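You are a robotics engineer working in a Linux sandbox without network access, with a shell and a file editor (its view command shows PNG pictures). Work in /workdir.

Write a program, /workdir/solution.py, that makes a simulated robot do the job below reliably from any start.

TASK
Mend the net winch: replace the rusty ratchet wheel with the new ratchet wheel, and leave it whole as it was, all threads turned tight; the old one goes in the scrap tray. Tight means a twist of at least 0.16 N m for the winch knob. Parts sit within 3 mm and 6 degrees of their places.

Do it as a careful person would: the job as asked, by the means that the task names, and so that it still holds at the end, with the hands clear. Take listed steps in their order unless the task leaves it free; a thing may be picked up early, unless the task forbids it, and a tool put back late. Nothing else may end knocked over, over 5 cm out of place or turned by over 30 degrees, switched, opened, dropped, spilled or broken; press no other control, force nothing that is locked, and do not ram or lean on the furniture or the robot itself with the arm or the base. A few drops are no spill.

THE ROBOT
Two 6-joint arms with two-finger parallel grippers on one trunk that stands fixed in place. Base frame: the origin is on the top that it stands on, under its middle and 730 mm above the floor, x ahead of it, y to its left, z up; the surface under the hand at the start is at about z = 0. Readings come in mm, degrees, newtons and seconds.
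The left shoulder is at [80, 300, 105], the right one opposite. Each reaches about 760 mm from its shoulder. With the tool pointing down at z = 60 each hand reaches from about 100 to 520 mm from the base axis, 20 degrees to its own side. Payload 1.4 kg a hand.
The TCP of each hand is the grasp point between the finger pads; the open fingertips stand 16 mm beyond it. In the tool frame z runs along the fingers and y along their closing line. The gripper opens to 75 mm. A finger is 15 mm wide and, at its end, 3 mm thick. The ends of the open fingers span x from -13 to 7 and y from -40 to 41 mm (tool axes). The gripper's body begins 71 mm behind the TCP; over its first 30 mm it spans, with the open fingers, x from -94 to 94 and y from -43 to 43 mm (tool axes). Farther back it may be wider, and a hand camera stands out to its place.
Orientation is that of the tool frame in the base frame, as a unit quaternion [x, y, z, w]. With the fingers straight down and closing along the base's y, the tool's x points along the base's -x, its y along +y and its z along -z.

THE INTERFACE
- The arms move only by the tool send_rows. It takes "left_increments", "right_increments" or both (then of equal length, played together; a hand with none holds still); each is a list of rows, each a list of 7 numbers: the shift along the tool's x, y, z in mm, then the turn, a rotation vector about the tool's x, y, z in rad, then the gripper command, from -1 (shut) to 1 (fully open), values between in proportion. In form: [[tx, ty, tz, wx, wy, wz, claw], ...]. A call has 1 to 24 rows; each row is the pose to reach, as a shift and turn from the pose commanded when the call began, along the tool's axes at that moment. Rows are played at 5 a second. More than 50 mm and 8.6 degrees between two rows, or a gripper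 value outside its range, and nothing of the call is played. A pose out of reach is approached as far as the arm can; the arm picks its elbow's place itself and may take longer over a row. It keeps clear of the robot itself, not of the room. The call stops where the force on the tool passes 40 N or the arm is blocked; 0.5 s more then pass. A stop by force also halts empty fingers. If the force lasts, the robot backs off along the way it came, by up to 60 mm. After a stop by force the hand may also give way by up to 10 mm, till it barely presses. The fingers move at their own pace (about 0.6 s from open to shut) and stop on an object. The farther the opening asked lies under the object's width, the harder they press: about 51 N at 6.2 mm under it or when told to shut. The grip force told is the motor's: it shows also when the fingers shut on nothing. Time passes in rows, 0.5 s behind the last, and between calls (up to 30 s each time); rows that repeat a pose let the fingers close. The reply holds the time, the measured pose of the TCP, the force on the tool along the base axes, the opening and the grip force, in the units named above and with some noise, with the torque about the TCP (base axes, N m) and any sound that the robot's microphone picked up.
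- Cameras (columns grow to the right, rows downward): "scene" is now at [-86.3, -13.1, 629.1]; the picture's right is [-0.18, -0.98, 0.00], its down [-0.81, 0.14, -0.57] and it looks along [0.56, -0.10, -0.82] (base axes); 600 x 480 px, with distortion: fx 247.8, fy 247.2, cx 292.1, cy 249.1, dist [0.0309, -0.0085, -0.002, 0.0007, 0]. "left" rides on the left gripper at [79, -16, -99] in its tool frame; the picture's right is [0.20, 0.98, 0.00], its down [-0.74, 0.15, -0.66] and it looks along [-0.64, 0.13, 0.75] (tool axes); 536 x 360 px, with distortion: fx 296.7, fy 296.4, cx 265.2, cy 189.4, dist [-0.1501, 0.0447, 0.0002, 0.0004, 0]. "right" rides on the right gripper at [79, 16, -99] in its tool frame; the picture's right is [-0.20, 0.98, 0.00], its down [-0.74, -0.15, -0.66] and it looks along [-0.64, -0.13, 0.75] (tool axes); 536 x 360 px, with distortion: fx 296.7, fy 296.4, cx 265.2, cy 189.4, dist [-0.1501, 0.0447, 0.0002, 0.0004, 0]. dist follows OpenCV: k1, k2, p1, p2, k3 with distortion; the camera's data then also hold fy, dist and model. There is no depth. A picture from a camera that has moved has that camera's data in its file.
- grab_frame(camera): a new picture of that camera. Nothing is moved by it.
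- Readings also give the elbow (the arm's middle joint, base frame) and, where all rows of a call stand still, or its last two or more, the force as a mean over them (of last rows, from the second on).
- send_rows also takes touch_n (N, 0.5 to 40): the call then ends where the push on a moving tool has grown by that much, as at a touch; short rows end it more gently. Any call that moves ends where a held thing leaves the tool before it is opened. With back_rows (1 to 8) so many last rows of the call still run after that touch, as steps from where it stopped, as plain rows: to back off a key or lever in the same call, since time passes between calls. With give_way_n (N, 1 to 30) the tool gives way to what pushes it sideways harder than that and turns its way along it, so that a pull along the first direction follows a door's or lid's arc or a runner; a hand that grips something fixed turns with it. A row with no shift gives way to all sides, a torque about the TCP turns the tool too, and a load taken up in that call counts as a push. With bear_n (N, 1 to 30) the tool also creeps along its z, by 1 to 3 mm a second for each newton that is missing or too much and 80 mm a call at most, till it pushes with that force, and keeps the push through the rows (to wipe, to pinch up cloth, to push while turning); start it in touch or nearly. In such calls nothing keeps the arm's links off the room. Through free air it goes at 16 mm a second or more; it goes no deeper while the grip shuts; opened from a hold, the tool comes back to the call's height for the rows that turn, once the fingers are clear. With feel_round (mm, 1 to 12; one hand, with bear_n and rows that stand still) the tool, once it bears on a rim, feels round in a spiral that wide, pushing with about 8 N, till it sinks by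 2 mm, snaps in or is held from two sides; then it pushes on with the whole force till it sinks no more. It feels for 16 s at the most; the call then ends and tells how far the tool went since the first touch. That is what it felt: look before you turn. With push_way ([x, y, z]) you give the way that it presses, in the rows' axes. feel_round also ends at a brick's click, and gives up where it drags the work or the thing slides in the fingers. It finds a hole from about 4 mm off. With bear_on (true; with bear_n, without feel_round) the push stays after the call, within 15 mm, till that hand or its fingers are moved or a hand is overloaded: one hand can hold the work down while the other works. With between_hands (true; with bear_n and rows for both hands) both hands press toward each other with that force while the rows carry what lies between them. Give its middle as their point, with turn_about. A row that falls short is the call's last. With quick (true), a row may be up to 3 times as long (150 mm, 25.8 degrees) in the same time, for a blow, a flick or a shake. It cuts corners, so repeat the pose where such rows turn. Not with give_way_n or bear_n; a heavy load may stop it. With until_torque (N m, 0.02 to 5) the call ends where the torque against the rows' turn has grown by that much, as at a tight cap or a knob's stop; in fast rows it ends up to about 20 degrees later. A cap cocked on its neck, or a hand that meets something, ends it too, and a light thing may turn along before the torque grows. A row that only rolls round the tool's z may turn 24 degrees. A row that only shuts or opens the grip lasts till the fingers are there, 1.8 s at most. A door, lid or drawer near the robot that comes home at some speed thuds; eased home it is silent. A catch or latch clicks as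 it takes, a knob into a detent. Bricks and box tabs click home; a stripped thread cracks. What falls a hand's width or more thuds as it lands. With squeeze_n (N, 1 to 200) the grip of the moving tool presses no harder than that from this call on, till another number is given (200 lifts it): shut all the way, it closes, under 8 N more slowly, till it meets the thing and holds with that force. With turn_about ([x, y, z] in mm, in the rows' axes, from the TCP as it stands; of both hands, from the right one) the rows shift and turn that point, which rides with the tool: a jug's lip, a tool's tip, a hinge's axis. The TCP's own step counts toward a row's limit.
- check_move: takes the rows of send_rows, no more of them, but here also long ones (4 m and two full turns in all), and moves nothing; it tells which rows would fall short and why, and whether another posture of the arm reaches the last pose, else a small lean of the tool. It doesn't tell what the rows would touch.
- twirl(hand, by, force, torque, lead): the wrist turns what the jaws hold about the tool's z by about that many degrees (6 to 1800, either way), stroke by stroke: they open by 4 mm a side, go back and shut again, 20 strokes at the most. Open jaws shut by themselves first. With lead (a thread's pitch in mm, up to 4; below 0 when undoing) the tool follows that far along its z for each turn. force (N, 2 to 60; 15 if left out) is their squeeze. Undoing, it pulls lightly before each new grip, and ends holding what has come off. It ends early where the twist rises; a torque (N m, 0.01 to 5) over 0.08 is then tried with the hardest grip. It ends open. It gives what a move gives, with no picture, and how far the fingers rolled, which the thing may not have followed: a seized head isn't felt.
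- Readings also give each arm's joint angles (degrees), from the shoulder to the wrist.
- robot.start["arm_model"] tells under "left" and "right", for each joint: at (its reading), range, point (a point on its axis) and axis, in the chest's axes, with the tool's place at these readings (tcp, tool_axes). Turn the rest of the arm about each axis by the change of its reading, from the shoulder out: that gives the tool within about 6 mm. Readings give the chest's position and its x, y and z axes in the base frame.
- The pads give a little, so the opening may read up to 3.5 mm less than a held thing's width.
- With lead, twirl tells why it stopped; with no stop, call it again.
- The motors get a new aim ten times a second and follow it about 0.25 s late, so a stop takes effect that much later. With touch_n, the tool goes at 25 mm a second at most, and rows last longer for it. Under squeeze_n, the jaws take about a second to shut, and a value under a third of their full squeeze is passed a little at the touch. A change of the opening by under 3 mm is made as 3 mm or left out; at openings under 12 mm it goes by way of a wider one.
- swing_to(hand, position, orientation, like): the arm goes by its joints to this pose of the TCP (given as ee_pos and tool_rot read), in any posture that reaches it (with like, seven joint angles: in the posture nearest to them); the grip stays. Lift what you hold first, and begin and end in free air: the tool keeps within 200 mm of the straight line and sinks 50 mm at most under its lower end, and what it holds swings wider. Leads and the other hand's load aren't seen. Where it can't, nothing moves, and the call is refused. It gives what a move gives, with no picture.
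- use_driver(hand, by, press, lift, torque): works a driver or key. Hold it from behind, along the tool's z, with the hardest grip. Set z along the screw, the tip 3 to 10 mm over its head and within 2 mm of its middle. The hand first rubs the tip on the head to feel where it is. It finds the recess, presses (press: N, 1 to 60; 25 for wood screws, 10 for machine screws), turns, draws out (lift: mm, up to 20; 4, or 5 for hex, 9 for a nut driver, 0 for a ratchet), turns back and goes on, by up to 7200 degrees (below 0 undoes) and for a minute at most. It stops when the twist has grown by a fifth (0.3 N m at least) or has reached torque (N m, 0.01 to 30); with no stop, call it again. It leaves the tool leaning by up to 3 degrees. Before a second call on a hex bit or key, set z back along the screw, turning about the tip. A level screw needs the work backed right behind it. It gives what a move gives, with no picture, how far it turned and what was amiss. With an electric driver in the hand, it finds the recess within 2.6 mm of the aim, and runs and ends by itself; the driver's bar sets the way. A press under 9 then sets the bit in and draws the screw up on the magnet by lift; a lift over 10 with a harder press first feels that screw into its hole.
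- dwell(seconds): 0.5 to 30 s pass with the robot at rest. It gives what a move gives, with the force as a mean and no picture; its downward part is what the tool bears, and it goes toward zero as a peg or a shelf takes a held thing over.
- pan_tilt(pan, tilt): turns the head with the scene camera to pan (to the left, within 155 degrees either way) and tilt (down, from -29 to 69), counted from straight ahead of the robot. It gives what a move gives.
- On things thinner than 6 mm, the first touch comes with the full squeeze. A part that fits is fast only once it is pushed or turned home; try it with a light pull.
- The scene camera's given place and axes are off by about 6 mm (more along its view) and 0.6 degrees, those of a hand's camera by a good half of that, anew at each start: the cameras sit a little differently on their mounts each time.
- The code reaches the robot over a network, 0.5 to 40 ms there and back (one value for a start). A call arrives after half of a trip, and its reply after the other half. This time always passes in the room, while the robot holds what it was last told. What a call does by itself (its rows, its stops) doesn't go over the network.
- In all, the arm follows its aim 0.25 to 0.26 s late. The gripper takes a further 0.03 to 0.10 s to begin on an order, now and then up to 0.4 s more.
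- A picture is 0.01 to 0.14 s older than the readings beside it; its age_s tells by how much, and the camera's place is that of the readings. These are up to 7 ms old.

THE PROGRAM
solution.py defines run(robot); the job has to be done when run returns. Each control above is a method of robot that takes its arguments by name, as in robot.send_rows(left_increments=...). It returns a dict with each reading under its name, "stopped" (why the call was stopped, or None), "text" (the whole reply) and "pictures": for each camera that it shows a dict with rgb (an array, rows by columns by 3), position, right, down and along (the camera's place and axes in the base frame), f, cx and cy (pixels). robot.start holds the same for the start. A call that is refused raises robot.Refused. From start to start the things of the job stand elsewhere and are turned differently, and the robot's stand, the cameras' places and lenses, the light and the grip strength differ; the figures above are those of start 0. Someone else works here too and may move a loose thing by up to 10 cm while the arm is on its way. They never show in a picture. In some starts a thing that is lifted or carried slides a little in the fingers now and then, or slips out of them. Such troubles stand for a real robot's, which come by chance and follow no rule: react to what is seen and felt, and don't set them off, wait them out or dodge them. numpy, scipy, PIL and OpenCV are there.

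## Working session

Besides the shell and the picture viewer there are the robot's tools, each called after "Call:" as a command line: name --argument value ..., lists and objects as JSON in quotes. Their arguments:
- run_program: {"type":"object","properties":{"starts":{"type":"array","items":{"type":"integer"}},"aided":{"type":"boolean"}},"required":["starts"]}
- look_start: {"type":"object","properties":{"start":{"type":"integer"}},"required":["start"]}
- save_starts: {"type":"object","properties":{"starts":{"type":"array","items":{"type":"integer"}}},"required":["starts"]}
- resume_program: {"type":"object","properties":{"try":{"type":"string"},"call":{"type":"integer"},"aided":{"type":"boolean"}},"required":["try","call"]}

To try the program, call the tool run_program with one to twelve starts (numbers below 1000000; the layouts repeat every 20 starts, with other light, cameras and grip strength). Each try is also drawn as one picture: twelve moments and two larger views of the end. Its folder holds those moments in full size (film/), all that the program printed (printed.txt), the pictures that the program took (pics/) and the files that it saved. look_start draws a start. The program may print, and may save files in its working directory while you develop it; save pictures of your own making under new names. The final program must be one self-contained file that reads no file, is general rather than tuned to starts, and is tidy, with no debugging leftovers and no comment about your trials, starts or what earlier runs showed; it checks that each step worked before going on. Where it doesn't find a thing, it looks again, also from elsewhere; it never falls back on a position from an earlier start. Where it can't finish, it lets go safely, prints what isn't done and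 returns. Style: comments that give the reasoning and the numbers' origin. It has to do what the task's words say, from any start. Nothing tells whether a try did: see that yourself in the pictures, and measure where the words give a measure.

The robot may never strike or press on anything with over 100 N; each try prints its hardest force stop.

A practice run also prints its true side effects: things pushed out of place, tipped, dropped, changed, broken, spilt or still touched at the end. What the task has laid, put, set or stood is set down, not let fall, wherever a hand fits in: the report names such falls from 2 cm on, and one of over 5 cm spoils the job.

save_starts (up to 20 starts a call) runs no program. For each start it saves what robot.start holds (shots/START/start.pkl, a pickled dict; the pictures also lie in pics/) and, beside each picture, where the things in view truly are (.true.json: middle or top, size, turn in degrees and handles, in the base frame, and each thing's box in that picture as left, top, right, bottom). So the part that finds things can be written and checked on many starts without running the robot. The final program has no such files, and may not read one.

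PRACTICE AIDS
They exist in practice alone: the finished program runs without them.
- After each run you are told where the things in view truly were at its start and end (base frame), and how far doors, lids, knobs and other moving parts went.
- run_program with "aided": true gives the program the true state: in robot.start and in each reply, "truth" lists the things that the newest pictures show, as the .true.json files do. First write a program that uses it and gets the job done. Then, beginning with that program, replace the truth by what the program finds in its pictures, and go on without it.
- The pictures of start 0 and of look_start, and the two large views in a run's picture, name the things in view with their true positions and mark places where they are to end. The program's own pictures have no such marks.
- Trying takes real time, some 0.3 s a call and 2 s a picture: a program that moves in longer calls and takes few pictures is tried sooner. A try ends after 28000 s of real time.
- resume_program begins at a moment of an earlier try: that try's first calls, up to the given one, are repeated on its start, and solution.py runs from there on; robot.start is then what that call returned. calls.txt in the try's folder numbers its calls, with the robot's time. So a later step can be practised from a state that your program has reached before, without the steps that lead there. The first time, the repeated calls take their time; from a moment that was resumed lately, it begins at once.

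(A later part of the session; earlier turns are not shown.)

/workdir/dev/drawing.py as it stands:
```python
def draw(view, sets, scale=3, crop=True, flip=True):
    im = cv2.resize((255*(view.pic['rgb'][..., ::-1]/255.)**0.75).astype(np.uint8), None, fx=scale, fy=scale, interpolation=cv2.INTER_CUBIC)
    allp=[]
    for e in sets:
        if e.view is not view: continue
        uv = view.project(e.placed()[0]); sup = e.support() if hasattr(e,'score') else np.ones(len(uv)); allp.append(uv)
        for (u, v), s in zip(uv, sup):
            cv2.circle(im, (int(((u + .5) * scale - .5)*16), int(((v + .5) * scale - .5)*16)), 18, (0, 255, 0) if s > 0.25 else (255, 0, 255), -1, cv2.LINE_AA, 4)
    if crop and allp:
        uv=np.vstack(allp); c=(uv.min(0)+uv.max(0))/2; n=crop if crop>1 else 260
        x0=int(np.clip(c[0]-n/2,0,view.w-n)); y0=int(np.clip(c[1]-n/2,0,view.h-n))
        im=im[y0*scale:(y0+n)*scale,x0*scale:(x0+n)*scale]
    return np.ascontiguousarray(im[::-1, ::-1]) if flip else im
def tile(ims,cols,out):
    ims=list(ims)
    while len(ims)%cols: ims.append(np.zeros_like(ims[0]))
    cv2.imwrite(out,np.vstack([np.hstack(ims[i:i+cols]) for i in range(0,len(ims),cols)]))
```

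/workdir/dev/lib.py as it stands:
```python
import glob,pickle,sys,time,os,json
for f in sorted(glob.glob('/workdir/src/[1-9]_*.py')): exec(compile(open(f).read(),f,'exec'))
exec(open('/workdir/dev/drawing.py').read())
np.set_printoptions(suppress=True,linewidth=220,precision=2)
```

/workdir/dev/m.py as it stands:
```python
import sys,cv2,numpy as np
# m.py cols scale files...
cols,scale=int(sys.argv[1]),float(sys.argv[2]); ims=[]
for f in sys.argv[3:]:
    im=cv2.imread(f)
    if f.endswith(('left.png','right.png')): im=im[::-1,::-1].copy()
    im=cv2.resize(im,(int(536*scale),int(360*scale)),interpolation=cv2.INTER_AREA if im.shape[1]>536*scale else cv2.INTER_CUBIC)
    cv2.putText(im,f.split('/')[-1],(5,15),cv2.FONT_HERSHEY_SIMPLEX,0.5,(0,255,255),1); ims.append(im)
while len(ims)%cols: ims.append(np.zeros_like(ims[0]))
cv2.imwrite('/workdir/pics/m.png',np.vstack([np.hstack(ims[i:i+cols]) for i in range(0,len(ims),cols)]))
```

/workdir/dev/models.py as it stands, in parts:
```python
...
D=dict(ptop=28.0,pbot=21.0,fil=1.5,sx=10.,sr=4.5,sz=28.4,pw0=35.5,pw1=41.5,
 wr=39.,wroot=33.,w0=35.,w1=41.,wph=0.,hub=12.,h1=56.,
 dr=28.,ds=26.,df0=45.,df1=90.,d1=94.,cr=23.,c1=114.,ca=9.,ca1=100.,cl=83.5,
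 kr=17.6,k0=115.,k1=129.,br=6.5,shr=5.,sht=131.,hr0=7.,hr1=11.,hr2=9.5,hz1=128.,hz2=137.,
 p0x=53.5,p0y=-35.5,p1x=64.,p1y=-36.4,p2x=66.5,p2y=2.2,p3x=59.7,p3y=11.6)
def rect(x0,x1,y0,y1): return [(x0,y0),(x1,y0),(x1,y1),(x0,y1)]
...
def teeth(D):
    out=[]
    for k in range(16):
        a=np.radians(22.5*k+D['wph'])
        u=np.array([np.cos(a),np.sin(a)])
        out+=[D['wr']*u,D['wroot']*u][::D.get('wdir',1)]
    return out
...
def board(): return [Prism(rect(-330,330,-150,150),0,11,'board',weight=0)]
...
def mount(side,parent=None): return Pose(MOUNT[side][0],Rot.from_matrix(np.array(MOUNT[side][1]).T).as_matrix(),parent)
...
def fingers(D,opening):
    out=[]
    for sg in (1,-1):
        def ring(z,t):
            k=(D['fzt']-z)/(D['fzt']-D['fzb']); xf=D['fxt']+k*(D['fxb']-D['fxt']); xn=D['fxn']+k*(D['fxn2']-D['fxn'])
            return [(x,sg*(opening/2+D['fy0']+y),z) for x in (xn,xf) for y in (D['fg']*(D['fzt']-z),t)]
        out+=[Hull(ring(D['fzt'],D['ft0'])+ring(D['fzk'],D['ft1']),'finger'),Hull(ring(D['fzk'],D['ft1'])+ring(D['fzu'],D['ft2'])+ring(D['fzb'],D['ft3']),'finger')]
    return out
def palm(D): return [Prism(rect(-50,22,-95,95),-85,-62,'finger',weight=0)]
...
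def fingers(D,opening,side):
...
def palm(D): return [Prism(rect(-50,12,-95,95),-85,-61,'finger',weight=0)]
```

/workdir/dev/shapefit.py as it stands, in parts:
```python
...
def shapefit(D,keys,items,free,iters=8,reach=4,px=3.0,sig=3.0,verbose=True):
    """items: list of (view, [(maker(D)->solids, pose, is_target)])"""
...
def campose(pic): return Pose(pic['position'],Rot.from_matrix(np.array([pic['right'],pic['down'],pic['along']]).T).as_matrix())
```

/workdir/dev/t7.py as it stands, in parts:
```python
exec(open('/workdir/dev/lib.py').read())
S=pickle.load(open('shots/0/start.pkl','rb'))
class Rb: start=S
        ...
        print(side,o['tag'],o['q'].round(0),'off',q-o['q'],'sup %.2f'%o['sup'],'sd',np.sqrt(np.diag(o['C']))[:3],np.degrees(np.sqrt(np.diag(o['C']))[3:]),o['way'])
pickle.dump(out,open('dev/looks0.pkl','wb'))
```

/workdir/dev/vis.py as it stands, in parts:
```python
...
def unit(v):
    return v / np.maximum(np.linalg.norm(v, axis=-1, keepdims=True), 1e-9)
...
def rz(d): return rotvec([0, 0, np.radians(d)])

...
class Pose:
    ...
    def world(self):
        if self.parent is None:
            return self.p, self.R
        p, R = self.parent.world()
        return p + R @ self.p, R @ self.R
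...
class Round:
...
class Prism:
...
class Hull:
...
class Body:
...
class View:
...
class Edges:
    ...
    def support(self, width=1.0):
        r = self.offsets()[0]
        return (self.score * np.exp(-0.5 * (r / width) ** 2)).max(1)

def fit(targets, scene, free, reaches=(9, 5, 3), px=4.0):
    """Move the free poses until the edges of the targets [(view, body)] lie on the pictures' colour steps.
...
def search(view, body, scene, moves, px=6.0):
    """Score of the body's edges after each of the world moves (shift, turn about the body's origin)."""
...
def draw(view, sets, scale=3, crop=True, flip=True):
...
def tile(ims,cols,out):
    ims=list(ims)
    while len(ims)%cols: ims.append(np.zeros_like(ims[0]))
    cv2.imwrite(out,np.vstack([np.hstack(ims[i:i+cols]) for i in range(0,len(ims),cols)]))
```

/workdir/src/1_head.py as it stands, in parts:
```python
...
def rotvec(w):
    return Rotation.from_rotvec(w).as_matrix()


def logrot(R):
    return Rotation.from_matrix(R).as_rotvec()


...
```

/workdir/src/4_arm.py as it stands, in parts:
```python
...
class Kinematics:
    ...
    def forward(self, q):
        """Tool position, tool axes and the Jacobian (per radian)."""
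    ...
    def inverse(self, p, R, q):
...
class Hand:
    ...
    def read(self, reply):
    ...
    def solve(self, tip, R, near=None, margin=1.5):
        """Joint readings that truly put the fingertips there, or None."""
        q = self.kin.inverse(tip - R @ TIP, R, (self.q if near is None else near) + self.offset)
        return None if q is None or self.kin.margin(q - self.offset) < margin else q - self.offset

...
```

```bash
cd /workdir && cat > dev/t8.py <<'EOF'
exec(open('/workdir/dev/lib.py').read())
from scipy.optimize import least_squares
S=pickle.load(open('shots/0/start.pkl','rb')); out=pickle.load(open('dev/looks0.pkl','rb'))
def torque(k,q):
    # gravity moment per joint from rough point masses
    R,t,pts,axs=np.eye(3),np.zeros(3),[],[]
    for point,axis,turn in zip(k.points,k.axes,rotvec(k.axes*np.radians(q-k.at)[:,None])):
        pts.append(R@point+t); axs.append(R@axis); t,R=t+R@(point-turn@point),R@turn
    p=R@k.tcp+t; pts=np.array(pts)
    ms=[(1.47,(pts[1]+pts[2])/2,1),(0.98,(pts[2]+pts[3])/2,2),(0.47,(pts[3]+pts[4])/2,3),(0.4,pts[5],4),(0.7,pts[5]+0.35*(p-pts[5]),5)]
    return np.array([sum(np.cross(c-pts[j],[0,0,-9.81*m])@axs[j] for m,c,l in ms if l>=j) for j in range(6)])/1000
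for side in ('left','right'):
    k=Kinematics(S,side); O=[o for o in out if o['side']==side and o['tag']!='4.9']
    for o in O: o['tau']=torque(k,o['q'])
    print(side,'tau range',np.min([o['tau'] for o in O],0),np.max([o['tau'] for o in O],0))
    for use in ('o','ob','obr','ot','otu','og','obt','obg','obrtu','obrtug'):
        sig=np.r_[[4]*6,[10]*3,[1]*3,[4]*3,[1]*3,[.5,.5,1.5]]
        m=np.repeat([c in use for c in 'oobrtug'],3)
        def res(x,raw=False):
            z=np.zeros(21); z[m]=x; r=[]
            for o in O:
                dq=z[:6].copy(); dq[1:4]+=z[18:]*o['tau'][1:4]
                p,R,_=k.forward(o['q']+dq); B=rotvec(np.radians(z[9:12])); b=k.points[0]
                p,R=b+B@(p-b)+z[6:9],B@R
                p,R=p+R@z[12:15],R@rotvec(np.radians(z[15:18]))
                e=np.r_[o['p']-p,logrot(o['R']@R.T)]
                C=o['C']*2+np.diag([.5**2]*3+[np.radians(.15)**2]*3)
                r.append(np.r_[e[:3],np.degrees(e[3:])] if raw else np.linalg.solve(np.linalg.cholesky(C),e))
            return np.array(r) if raw else np.r_[np.ravel(r),x/sig[m]]
        f=least_squares(res,np.zeros(m.sum()))
        print('%-7s chi2/n %.2f'%(use,2*f.cost/len(O)/6),'rms',np.sqrt((res(f.x,True)**2).mean(0)),f.x)
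EOF
python3 dev/t8.py
```

```text
left tau range [ 0.    4.29  5.07 -0.02 -0.05 -0.  ] [0.   8.67 6.02 1.01 0.05 0.  ]
o       chi2/n 2.67 rms [1.32 1.5  1.15 0.4  0.22 0.54] [ 0.74 -0.89  0.91 -0.69  0.68  1.23]
ob      chi2/n 1.36 rms [1.04 0.64 0.71 0.29 0.28 0.26] [-0.45  0.27  1.11 -1.96  0.51  0.44 -9.53 -0.41  6.99]
obr     chi2/n 0.98 rms [0.69 0.66 0.57 0.31 0.23 0.14] [-0.37 -0.11  1.15 -1.95 -0.41  0.94 -5.8   2.19  6.97  0.89 -0.73  0.02]
ot      chi2/n 1.88 rms [1.42 0.81 1.08 0.34 0.3  0.42] [ 0.35 -0.33  0.96 -1.17  0.59  0.98  0.56 -2.53 -3.97]
otu     chi2/n 1.46 rms [1.12 0.71 1.08 0.38 0.31 0.28] [-0.13 -0.39  1.01 -1.23 -0.53  0.77  0.69 -2.81 -3.84 -1.12  0.04  0.09]
og      chi2/n 1.76 rms [1.57 0.97 0.79 0.26 0.24 0.53] [ 0.73 -1.49  2.16 -1.18  0.66  1.23  0.09 -0.24  1.04]
obt     chi2/n 1.10 rms [0.95 0.45 0.73 0.29 0.27 0.26] [ -0.44   0.41   0.26  -1.24   0.53   0.45 -11.9   -2.42  -0.08  -0.82   3.06  -4.14]
obg     chi2/n 0.96 rms [0.93 0.55 0.73 0.16 0.19 0.25] [-0.45  0.33  0.17 -1.52  0.51  0.45 -9.88  0.09  3.5   0.01 -0.    0.66]
obrtu   chi2/n 0.77 rms [0.63 0.44 0.6  0.31 0.23 0.14] [-0.36  0.01  0.25 -1.17 -0.2   0.85 -7.03  0.87 -0.24  0.94 -0.74  0.02 -0.8   1.28 -4.26  0.24 -0.03 -0.11]
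obrtug  chi2/n 0.50 rms [0.62 0.41 0.5  0.13 0.1  0.14] [-0.36  0.48 -1.13 -1.77 -0.31  0.85 -8.3   3.69  6.14  0.49 -1.02  0.02 -0.41  0.88  2.95  0.11  0.14 -0.1   0.01  0.24  0.7 ]
right tau range [ 0.    1.13  5.09 -0.01 -0.05 -0.01] [0.   7.59 5.96 0.87 0.09 0.  ]
o       chi2/n 7.23 rms [3.39 1.81 3.16 0.26 0.44 0.56] [ 3.34 -3.11  1.55 -4.06  0.6   3.69]
ob      chi2/n 0.86 rms [0.83 0.5  0.46 0.25 0.21 0.33] [  0.82  -0.45   0.07  -5.39   0.14   1.61 -19.44  -2.59   2.66]
obr     chi2/n 0.86 rms [0.83 0.5  0.45 0.26 0.19 0.33] [  0.76   0.1    0.07  -5.4    0.13   1.6  -19.2   -2.32   2.46   0.4   -0.38   0.05]
ot      chi2/n 4.56 rms [2.05 1.32 2.74 0.24 0.3  0.4 ] [ 2.88 -2.27  1.24 -4.65  0.63  3.41  4.42  3.27 -3.51]
otu     chi2/n 3.76 rms [1.63 1.36 2.34 0.41 0.24 0.34] [ 2.62 -1.46  0.43 -3.8   0.1   3.17  4.89  3.46 -3.24  0.59 -1.01  0.03]
og      chi2/n 3.78 rms [2.23 2.29 1.47 0.48 0.37 0.6 ] [ 3.42 -4.87  4.33 -4.78  0.65  3.7   0.32 -0.44  1.45]
obt     chi2/n 0.74 rms [0.61 0.48 0.48 0.25 0.2  0.33] [  0.87  -0.42   0.23  -5.59   0.17   1.67 -18.72  -2.35  -0.42  -0.44   0.24  -4.07]
obg     chi2/n 0.72 rms [0.58 0.48 0.47 0.23 0.23 0.33] [  0.85  -1.08  -0.27  -5.66   0.16   1.64 -18.54  -1.71   3.43   0.07   0.14   0.42]
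obrtu   chi2/n 0.60 rms [0.51 0.4  0.42 0.17 0.17 0.34] [  0.7    0.07   0.12  -5.43   0.36   1.53 -19.43  -1.08  -0.76   0.05  -0.59   0.04  -0.33  -0.57  -4.    -0.62  -0.17   0.12]
obrtug  chi2/n 0.58 rms [0.46 0.42 0.42 0.16 0.19 0.34] [  0.72  -0.19  -0.32  -5.55   0.34   1.55 -18.69  -0.81   0.93   0.23  -0.74   0.04  -0.03  -0.35  -2.11  -0.59  -0.05   0.11   0.05   0.12   0.2 ]
```

```bash
cd /workdir && cat >> dev/t8.py <<'EOF'
        if use in('ob','obg'):
            z=np.zeros(21); z[m]=f.x
            for nm,q in (('start',k.at),('low',k.inverse(np.array([400,300*np.sign(k.tcp[1]),40.]),k.R,k.at)),('mid',k.inverse(np.array([300,250*np.sign(k.tcp[1]),60.]),k.R,k.at))):
                dq=z[:6].copy(); dq[1:4]+=z[18:]*torque(k,q)[1:4]
                print('      error at',nm,k.forward(q+dq)[0]+z[6:9]-k.forward(q)[0])
EOF
python3 dev/t8.py | grep -A3 "^ob \|^obg"; python3 - <<'EOF'
import json,glob,numpy as np
for i in range(20):
    T={t['name']:t for t in json.load(open(glob.glob(f'/workdir/shots/{i}/**/*scene*.true.json',recursive=True)[0]))['things']} if False else None
    f=glob.glob(f'/workdir/shots/{i}/**/*scene*.true.json',recursive=True)[0]; j=json.load(open(f))
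    j=j if isinstance(j,list) else [v for v in j.values() if isinstance(v,list)][0]
    T={t['name']:t for t in j}
    g=lambda n:(('%4d %4d %4d'%(*T[n]['centre'][:2],T[n]['yaw'])) if n in T else '   -    -    -')
    w=np.array(T['strap drum']['centre'][:2])
    print('%2d'%i,'winch',g('strap drum'),'| rL %3d rR %3d'%(np.linalg.norm(w-[60,300]),np.linalg.norm(w-[60,-300])),'| tray',g('scrap tray'),'| new',g('new ratchet wheel'),'| board',g('winch repair board'),'| leaflet',g('winch leaflet'))
EOF
```

```text
ob      chi2/n 1.36 rms [1.04 0.64 0.71 0.29 0.28 0.26] [-0.45  0.27  1.11 -1.96  0.51  0.44 -9.53 -0.41  6.99]
      error at start [-5.66  3.37 -0.11]
      error at low [-7.55  3.42  0.03]
      error at mid [-7.    2.29  0.48]
--
obg     chi2/n 0.96 rms [0.93 0.55 0.73 0.16 0.19 0.25] [-0.45  0.33  0.17 -1.52  0.51  0.45 -9.88  0.09  3.5   0.01 -0.    0.66]
      error at start [-3.89  3.86 -0.55]
      error at low [-4.72  3.96 -0.55]
      error at mid [-4.01  2.25  0.19]
--
ob      chi2/n 0.86 rms [0.83 0.5  0.46 0.25 0.21 0.33] [  0.82  -0.45   0.07  -5.39   0.14   1.61 -19.44  -2.59   2.66]
      error at start [2.72 3.61 1.51]
      error at low [3.38 3.3  1.52]
      error at mid [2.22 5.72 0.88]
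--
obg     chi2/n 0.72 rms [0.58 0.48 0.47 0.23 0.23 0.33] [  0.85  -1.08  -0.27  -5.66   0.16   1.64 -18.54  -1.71   3.43   0.07   0.14   0.42]
      error at start [3.46 4.64 0.62]
      error at low [3.65 4.33 0.69]
      error at mid [2.63 6.62 1.08]
 0 winch  290  -46 -100 | rL 415 rR 342 | tray  283  124  -89 | new  230 -341 -134 | board  337 -120  -89 | leaflet  623 -134  -89
 1 winch  285 -116 -104 | rL 472 rR 290 | tray  238  120  -90 | new  261 -350 -108 | board  288 -125  -90 | leaflet  567 -115  -91
 2 winch  339   56  -83 | rL 370 rR 452 | tray  287  264  -90 | new  310 -226 -132 | board  337   19  -90 | leaflet  630  124  -88
 3 winch  321   52  -76 | rL 360 rR 438 | tray  296  218  -92 | new  240 -174   45 | board  335  -28  -92 | leaflet  623  -46  -92
 4 winch  306   75  -47 | rL 333 rR 448 | tray  280  255  -89 | new  225 -169  -16 | board  334   11  -89 | leaflet  610   54  -89
 5 winch  283    3  -37 | rL 371 rR 376 | tray  279  204  -89 | new  292 -187   18 | board  335  -39  -89 | leaflet  622   11  -87
 6 winch  353    4  -51 | rL 416 rR 422 | tray  286  226  -90 | new  240 -183 -108 | board  338  -19  -90 | leaflet  624  -10  -88
 7 winch  278   49  -83 | rL 332 rR 411 | tray  280  244  -94 | new  262 -177  100 | board  314   -3  -94 | leaflet  611  -25  -94
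 8 winch  377  -11 -133 | rL 444 rR 428 | tray  288  170  -90 | new  228 -185   13 | board  338  -75  -90 | leaflet  621 -185  -90
 9 winch  250  -69  -89 | rL 415 rR 299 | tray  288  120  -90 | new  203 -342 -127 | board  338 -125  -90 | leaflet  623 -145  -93
10 winch  288   22 -103 | rL 359 rR 394 | tray  278  222  -89 | new  232 -213   22 | board  331  -22  -89 | leaflet    -    -    -
11 winch  327    9  -98 | rL 394 rR 408 | tray  302  226  -94 | new  312 -258   79 | board  334  -22  -94 | leaflet  627   23  -89
12 winch  226   -8 -101 | rL 349 rR 335 | tray  238  156  -90 | new  268 -331  -39 | board  287  -90  -90 | leaflet  564  -75  -87
13 winch  338   72  -62 | rL 359 rR 464 | tray  293  261  -91 | new  204 -192   57 | board  336   15  -91 | leaflet  633   43  -89
14 winch  298 -127  -55 | rL 488 rR 294 | tray    -    -    - | new  285 -390  141 | board  335 -186  -92 | leaflet  632 -172  -91
15 winch  322 -133  -94 | rL 506 rR 310 | tray  240  163  -91 | new  159 -114   67 | board  287  -83  -91 | leaflet  566 -120  -91
16 winch  291   -5  -99 | rL 382 rR 374 | tray  290  152  -93 | new  258 -189 -123 | board  329  -95  -93 | leaflet  623  -47  -91
17 winch  327   75  -92 | rL 349 rR 460 | tray  286  235  -93 | new  214 -151   86 | board  325  -12  -93 | leaflet  629  -46  -88
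18 winch  385   37 -144 | rL 418 rR 468 | tray  297  248  -94 | new  217 -194 -171 | board  328    0  -94 | leaflet  631   45  -89
19 winch  381  -23 -137 | rL 455 rR 423 | tray  287  162  -90 | new  236 -215  -54 | board  338  -83  -90 | leaflet  612 -105  -92
```

View /workdir/pics/m.png

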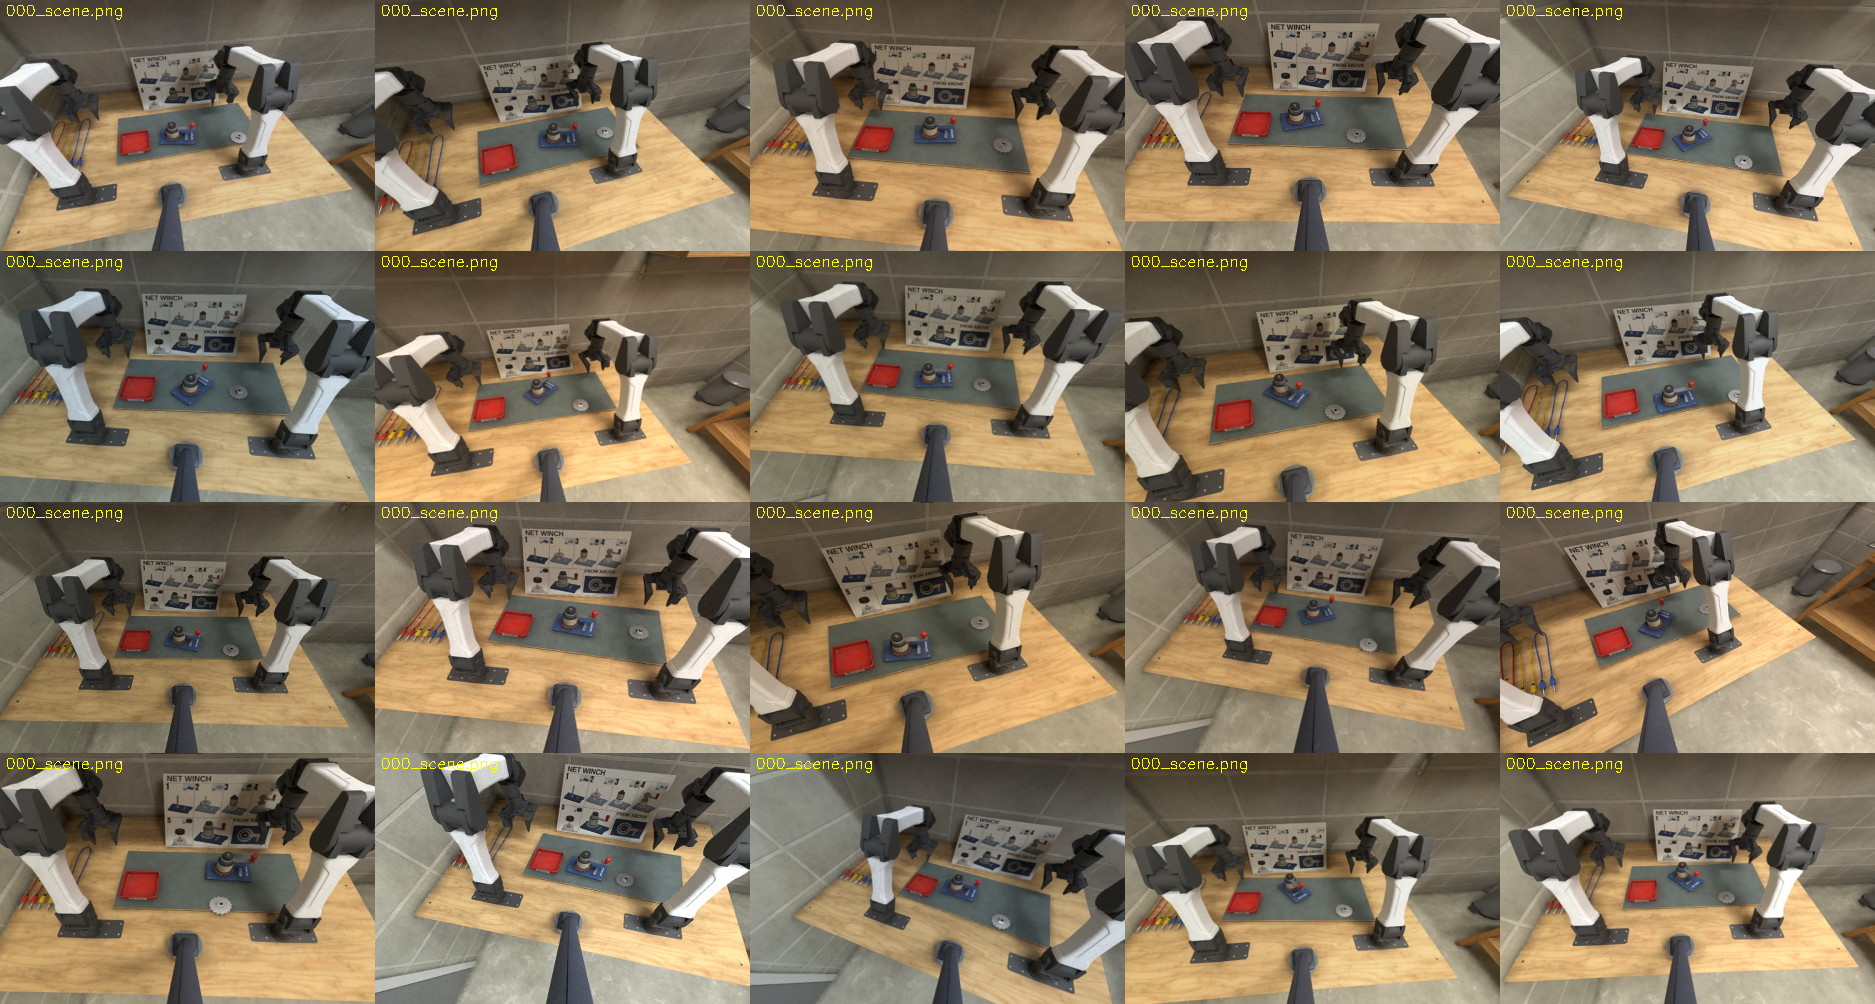

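```bash
cd /workdir && python3 dev/m.py 4 0.9 runs/005_start0/pics/0{08,10,12,15,17,19,21,24,26}_right.png runs/005_start0/pics/0{31,33,36}_left.png
```

```text
(no output)
```

View /workdir/pics/m.png

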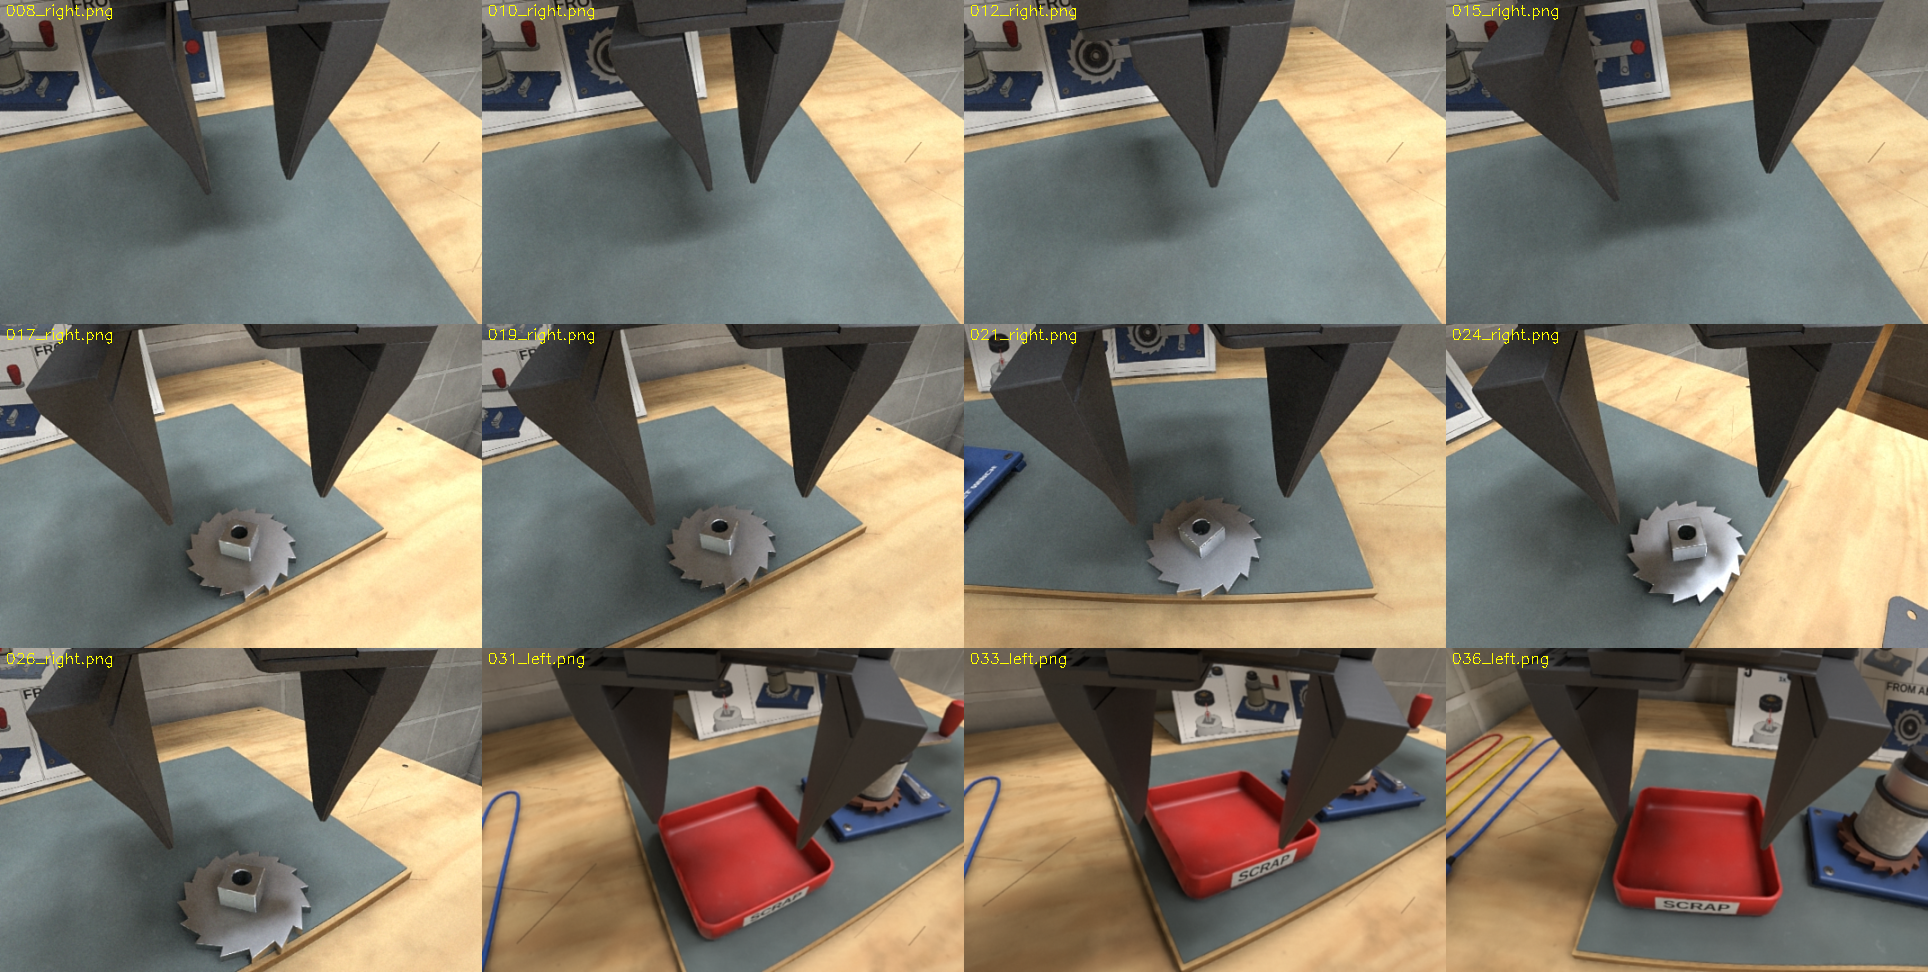

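```bash
cd /workdir && cat > dev/t9.py <<'EOF'
import pickle,sys,time; sys.path.insert(0,'dev')
from models import *; from shapefit import *
import vis
np.set_printoptions(suppress=True,linewidth=200,precision=2)
D.update(pickle.load(open('dev/Dw.pkl','rb')))
g=[l for l in pickle.load(open('runs/005_start0/log.pkl','rb')) if l[0]=='grab']
off={'left':[3.32,.44,-.56],'right':[-1.55,2.52,7.36]}
D.update(w0=0.,w1=6.,h1=21.,bore=5.8,tw=62.5,tb=59.,tc=10.,tz=28.,wph=1.)
def nwheel(D): return [Prism(teeth(D),D['w0'],D['w1'],'steel'),Prism(rect(-D['hub'],D['hub'],-D['hub'],D['hub']),D['w1'],D['h1'],'bright'),Round(D['bore'],D['h1'],D['h1']+.1,'black',rims=(0,1))]
def ring(w,c,z): return [(*(rz(90*k)[:2,:2]@((w-c)+c*rz(a)[:2,0])),z) for k in range(4) for a in (0,30,60,90)]
def tray(D): return [Hull(ring(D['tw'],D['tc'],D['tz'])+ring(D['tb'],D['tc'],0),'red')]
B=Pose([337,-120,0],rz(-89))
def prep(idx,mk,P):
    items=[];free={}
    for i in idx:
        l=g[i]; pic=l[5]['pictures'][l[1]]; cam=campose(pic); m=mount(l[1]); m.p+=off[l[1]]; tool=Pose(-m.p@m.R,m.R.T,cam)
        spec=[(mk,P,True),(lambda D:board(),B,False),(lambda D,s=l[1]:fingers(D,75,s)+palm(D),tool,False)]
        v=View(pic,cam); sc=[Body(a(D),b) for a,b,_ in spec]
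        c,Rc=cam.world(); ax=np.arange(-50,51,1.); mv=np.array(np.meshgrid(ax,ax)).reshape(2,-1).T@Rc[:,:2].T
        s=search(v,sc[0],sc,mv); to=P.p-c; cam.R=rotvec(np.cross(unit(to+mv[s.argmax()]),unit(to)))@cam.R
        sets,_=fit([(v,sc[0])],sc,{cam:(20,5)},reaches=(12,8,5,3)); print(i,s.max(),sets[0].support().mean())
        free[cam]=(20,5); items.append((v,spec))
    return items,free
items,free=prep(range(6,11),nwheel,Pose([230,-341,11],rz(-134)))
sets=shapefit(D,'w1 h1 hub bore wroot wph'.split(),items,free,iters=12,reach=3,px=3)
ims=[draw(it[0],sets,4,crop=170) for it in items]
items,free=prep(range(11,14),tray,Pose([283,124,11],rz(-89)))
sets=shapefit(D,'tb tc'.split(),items,free,iters=12,reach=4,px=3)
ims+=[cv2.resize(draw(it[0],sets,3,crop=260),(680,680)) for it in items]
tile([cv2.resize(i,(470,470),interpolation=cv2.INTER_AREA) for i in ims],4,'pics/m.png')
EOF
python3 dev/t9.py
```

```text
6 0.35576046565923314 0.3980379411327035
7 0.3593713238592201 0.39182863344716257
8 0.3732826681088113 0.4210521333239838
9 0.3566371447705015 0.4477587682397557
10 0.32366245569859453 0.39613525786448145
support 0.4659295138584604
w1=5.75(0.26), h1=20.71(0.30), hub=10.44(0.07), bore=5.57(0.12), wroot=34.41(0.13), wph=1.43(0.55)
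11 0.7352079113107256 0.5650438132771828
12 0.739727294582943 0.5328271506599892
13 0.7288580724260939 0.5679299091150634
support 0.570888010649221
tb=61.22(0.43), tc=10.91(0.66)
```

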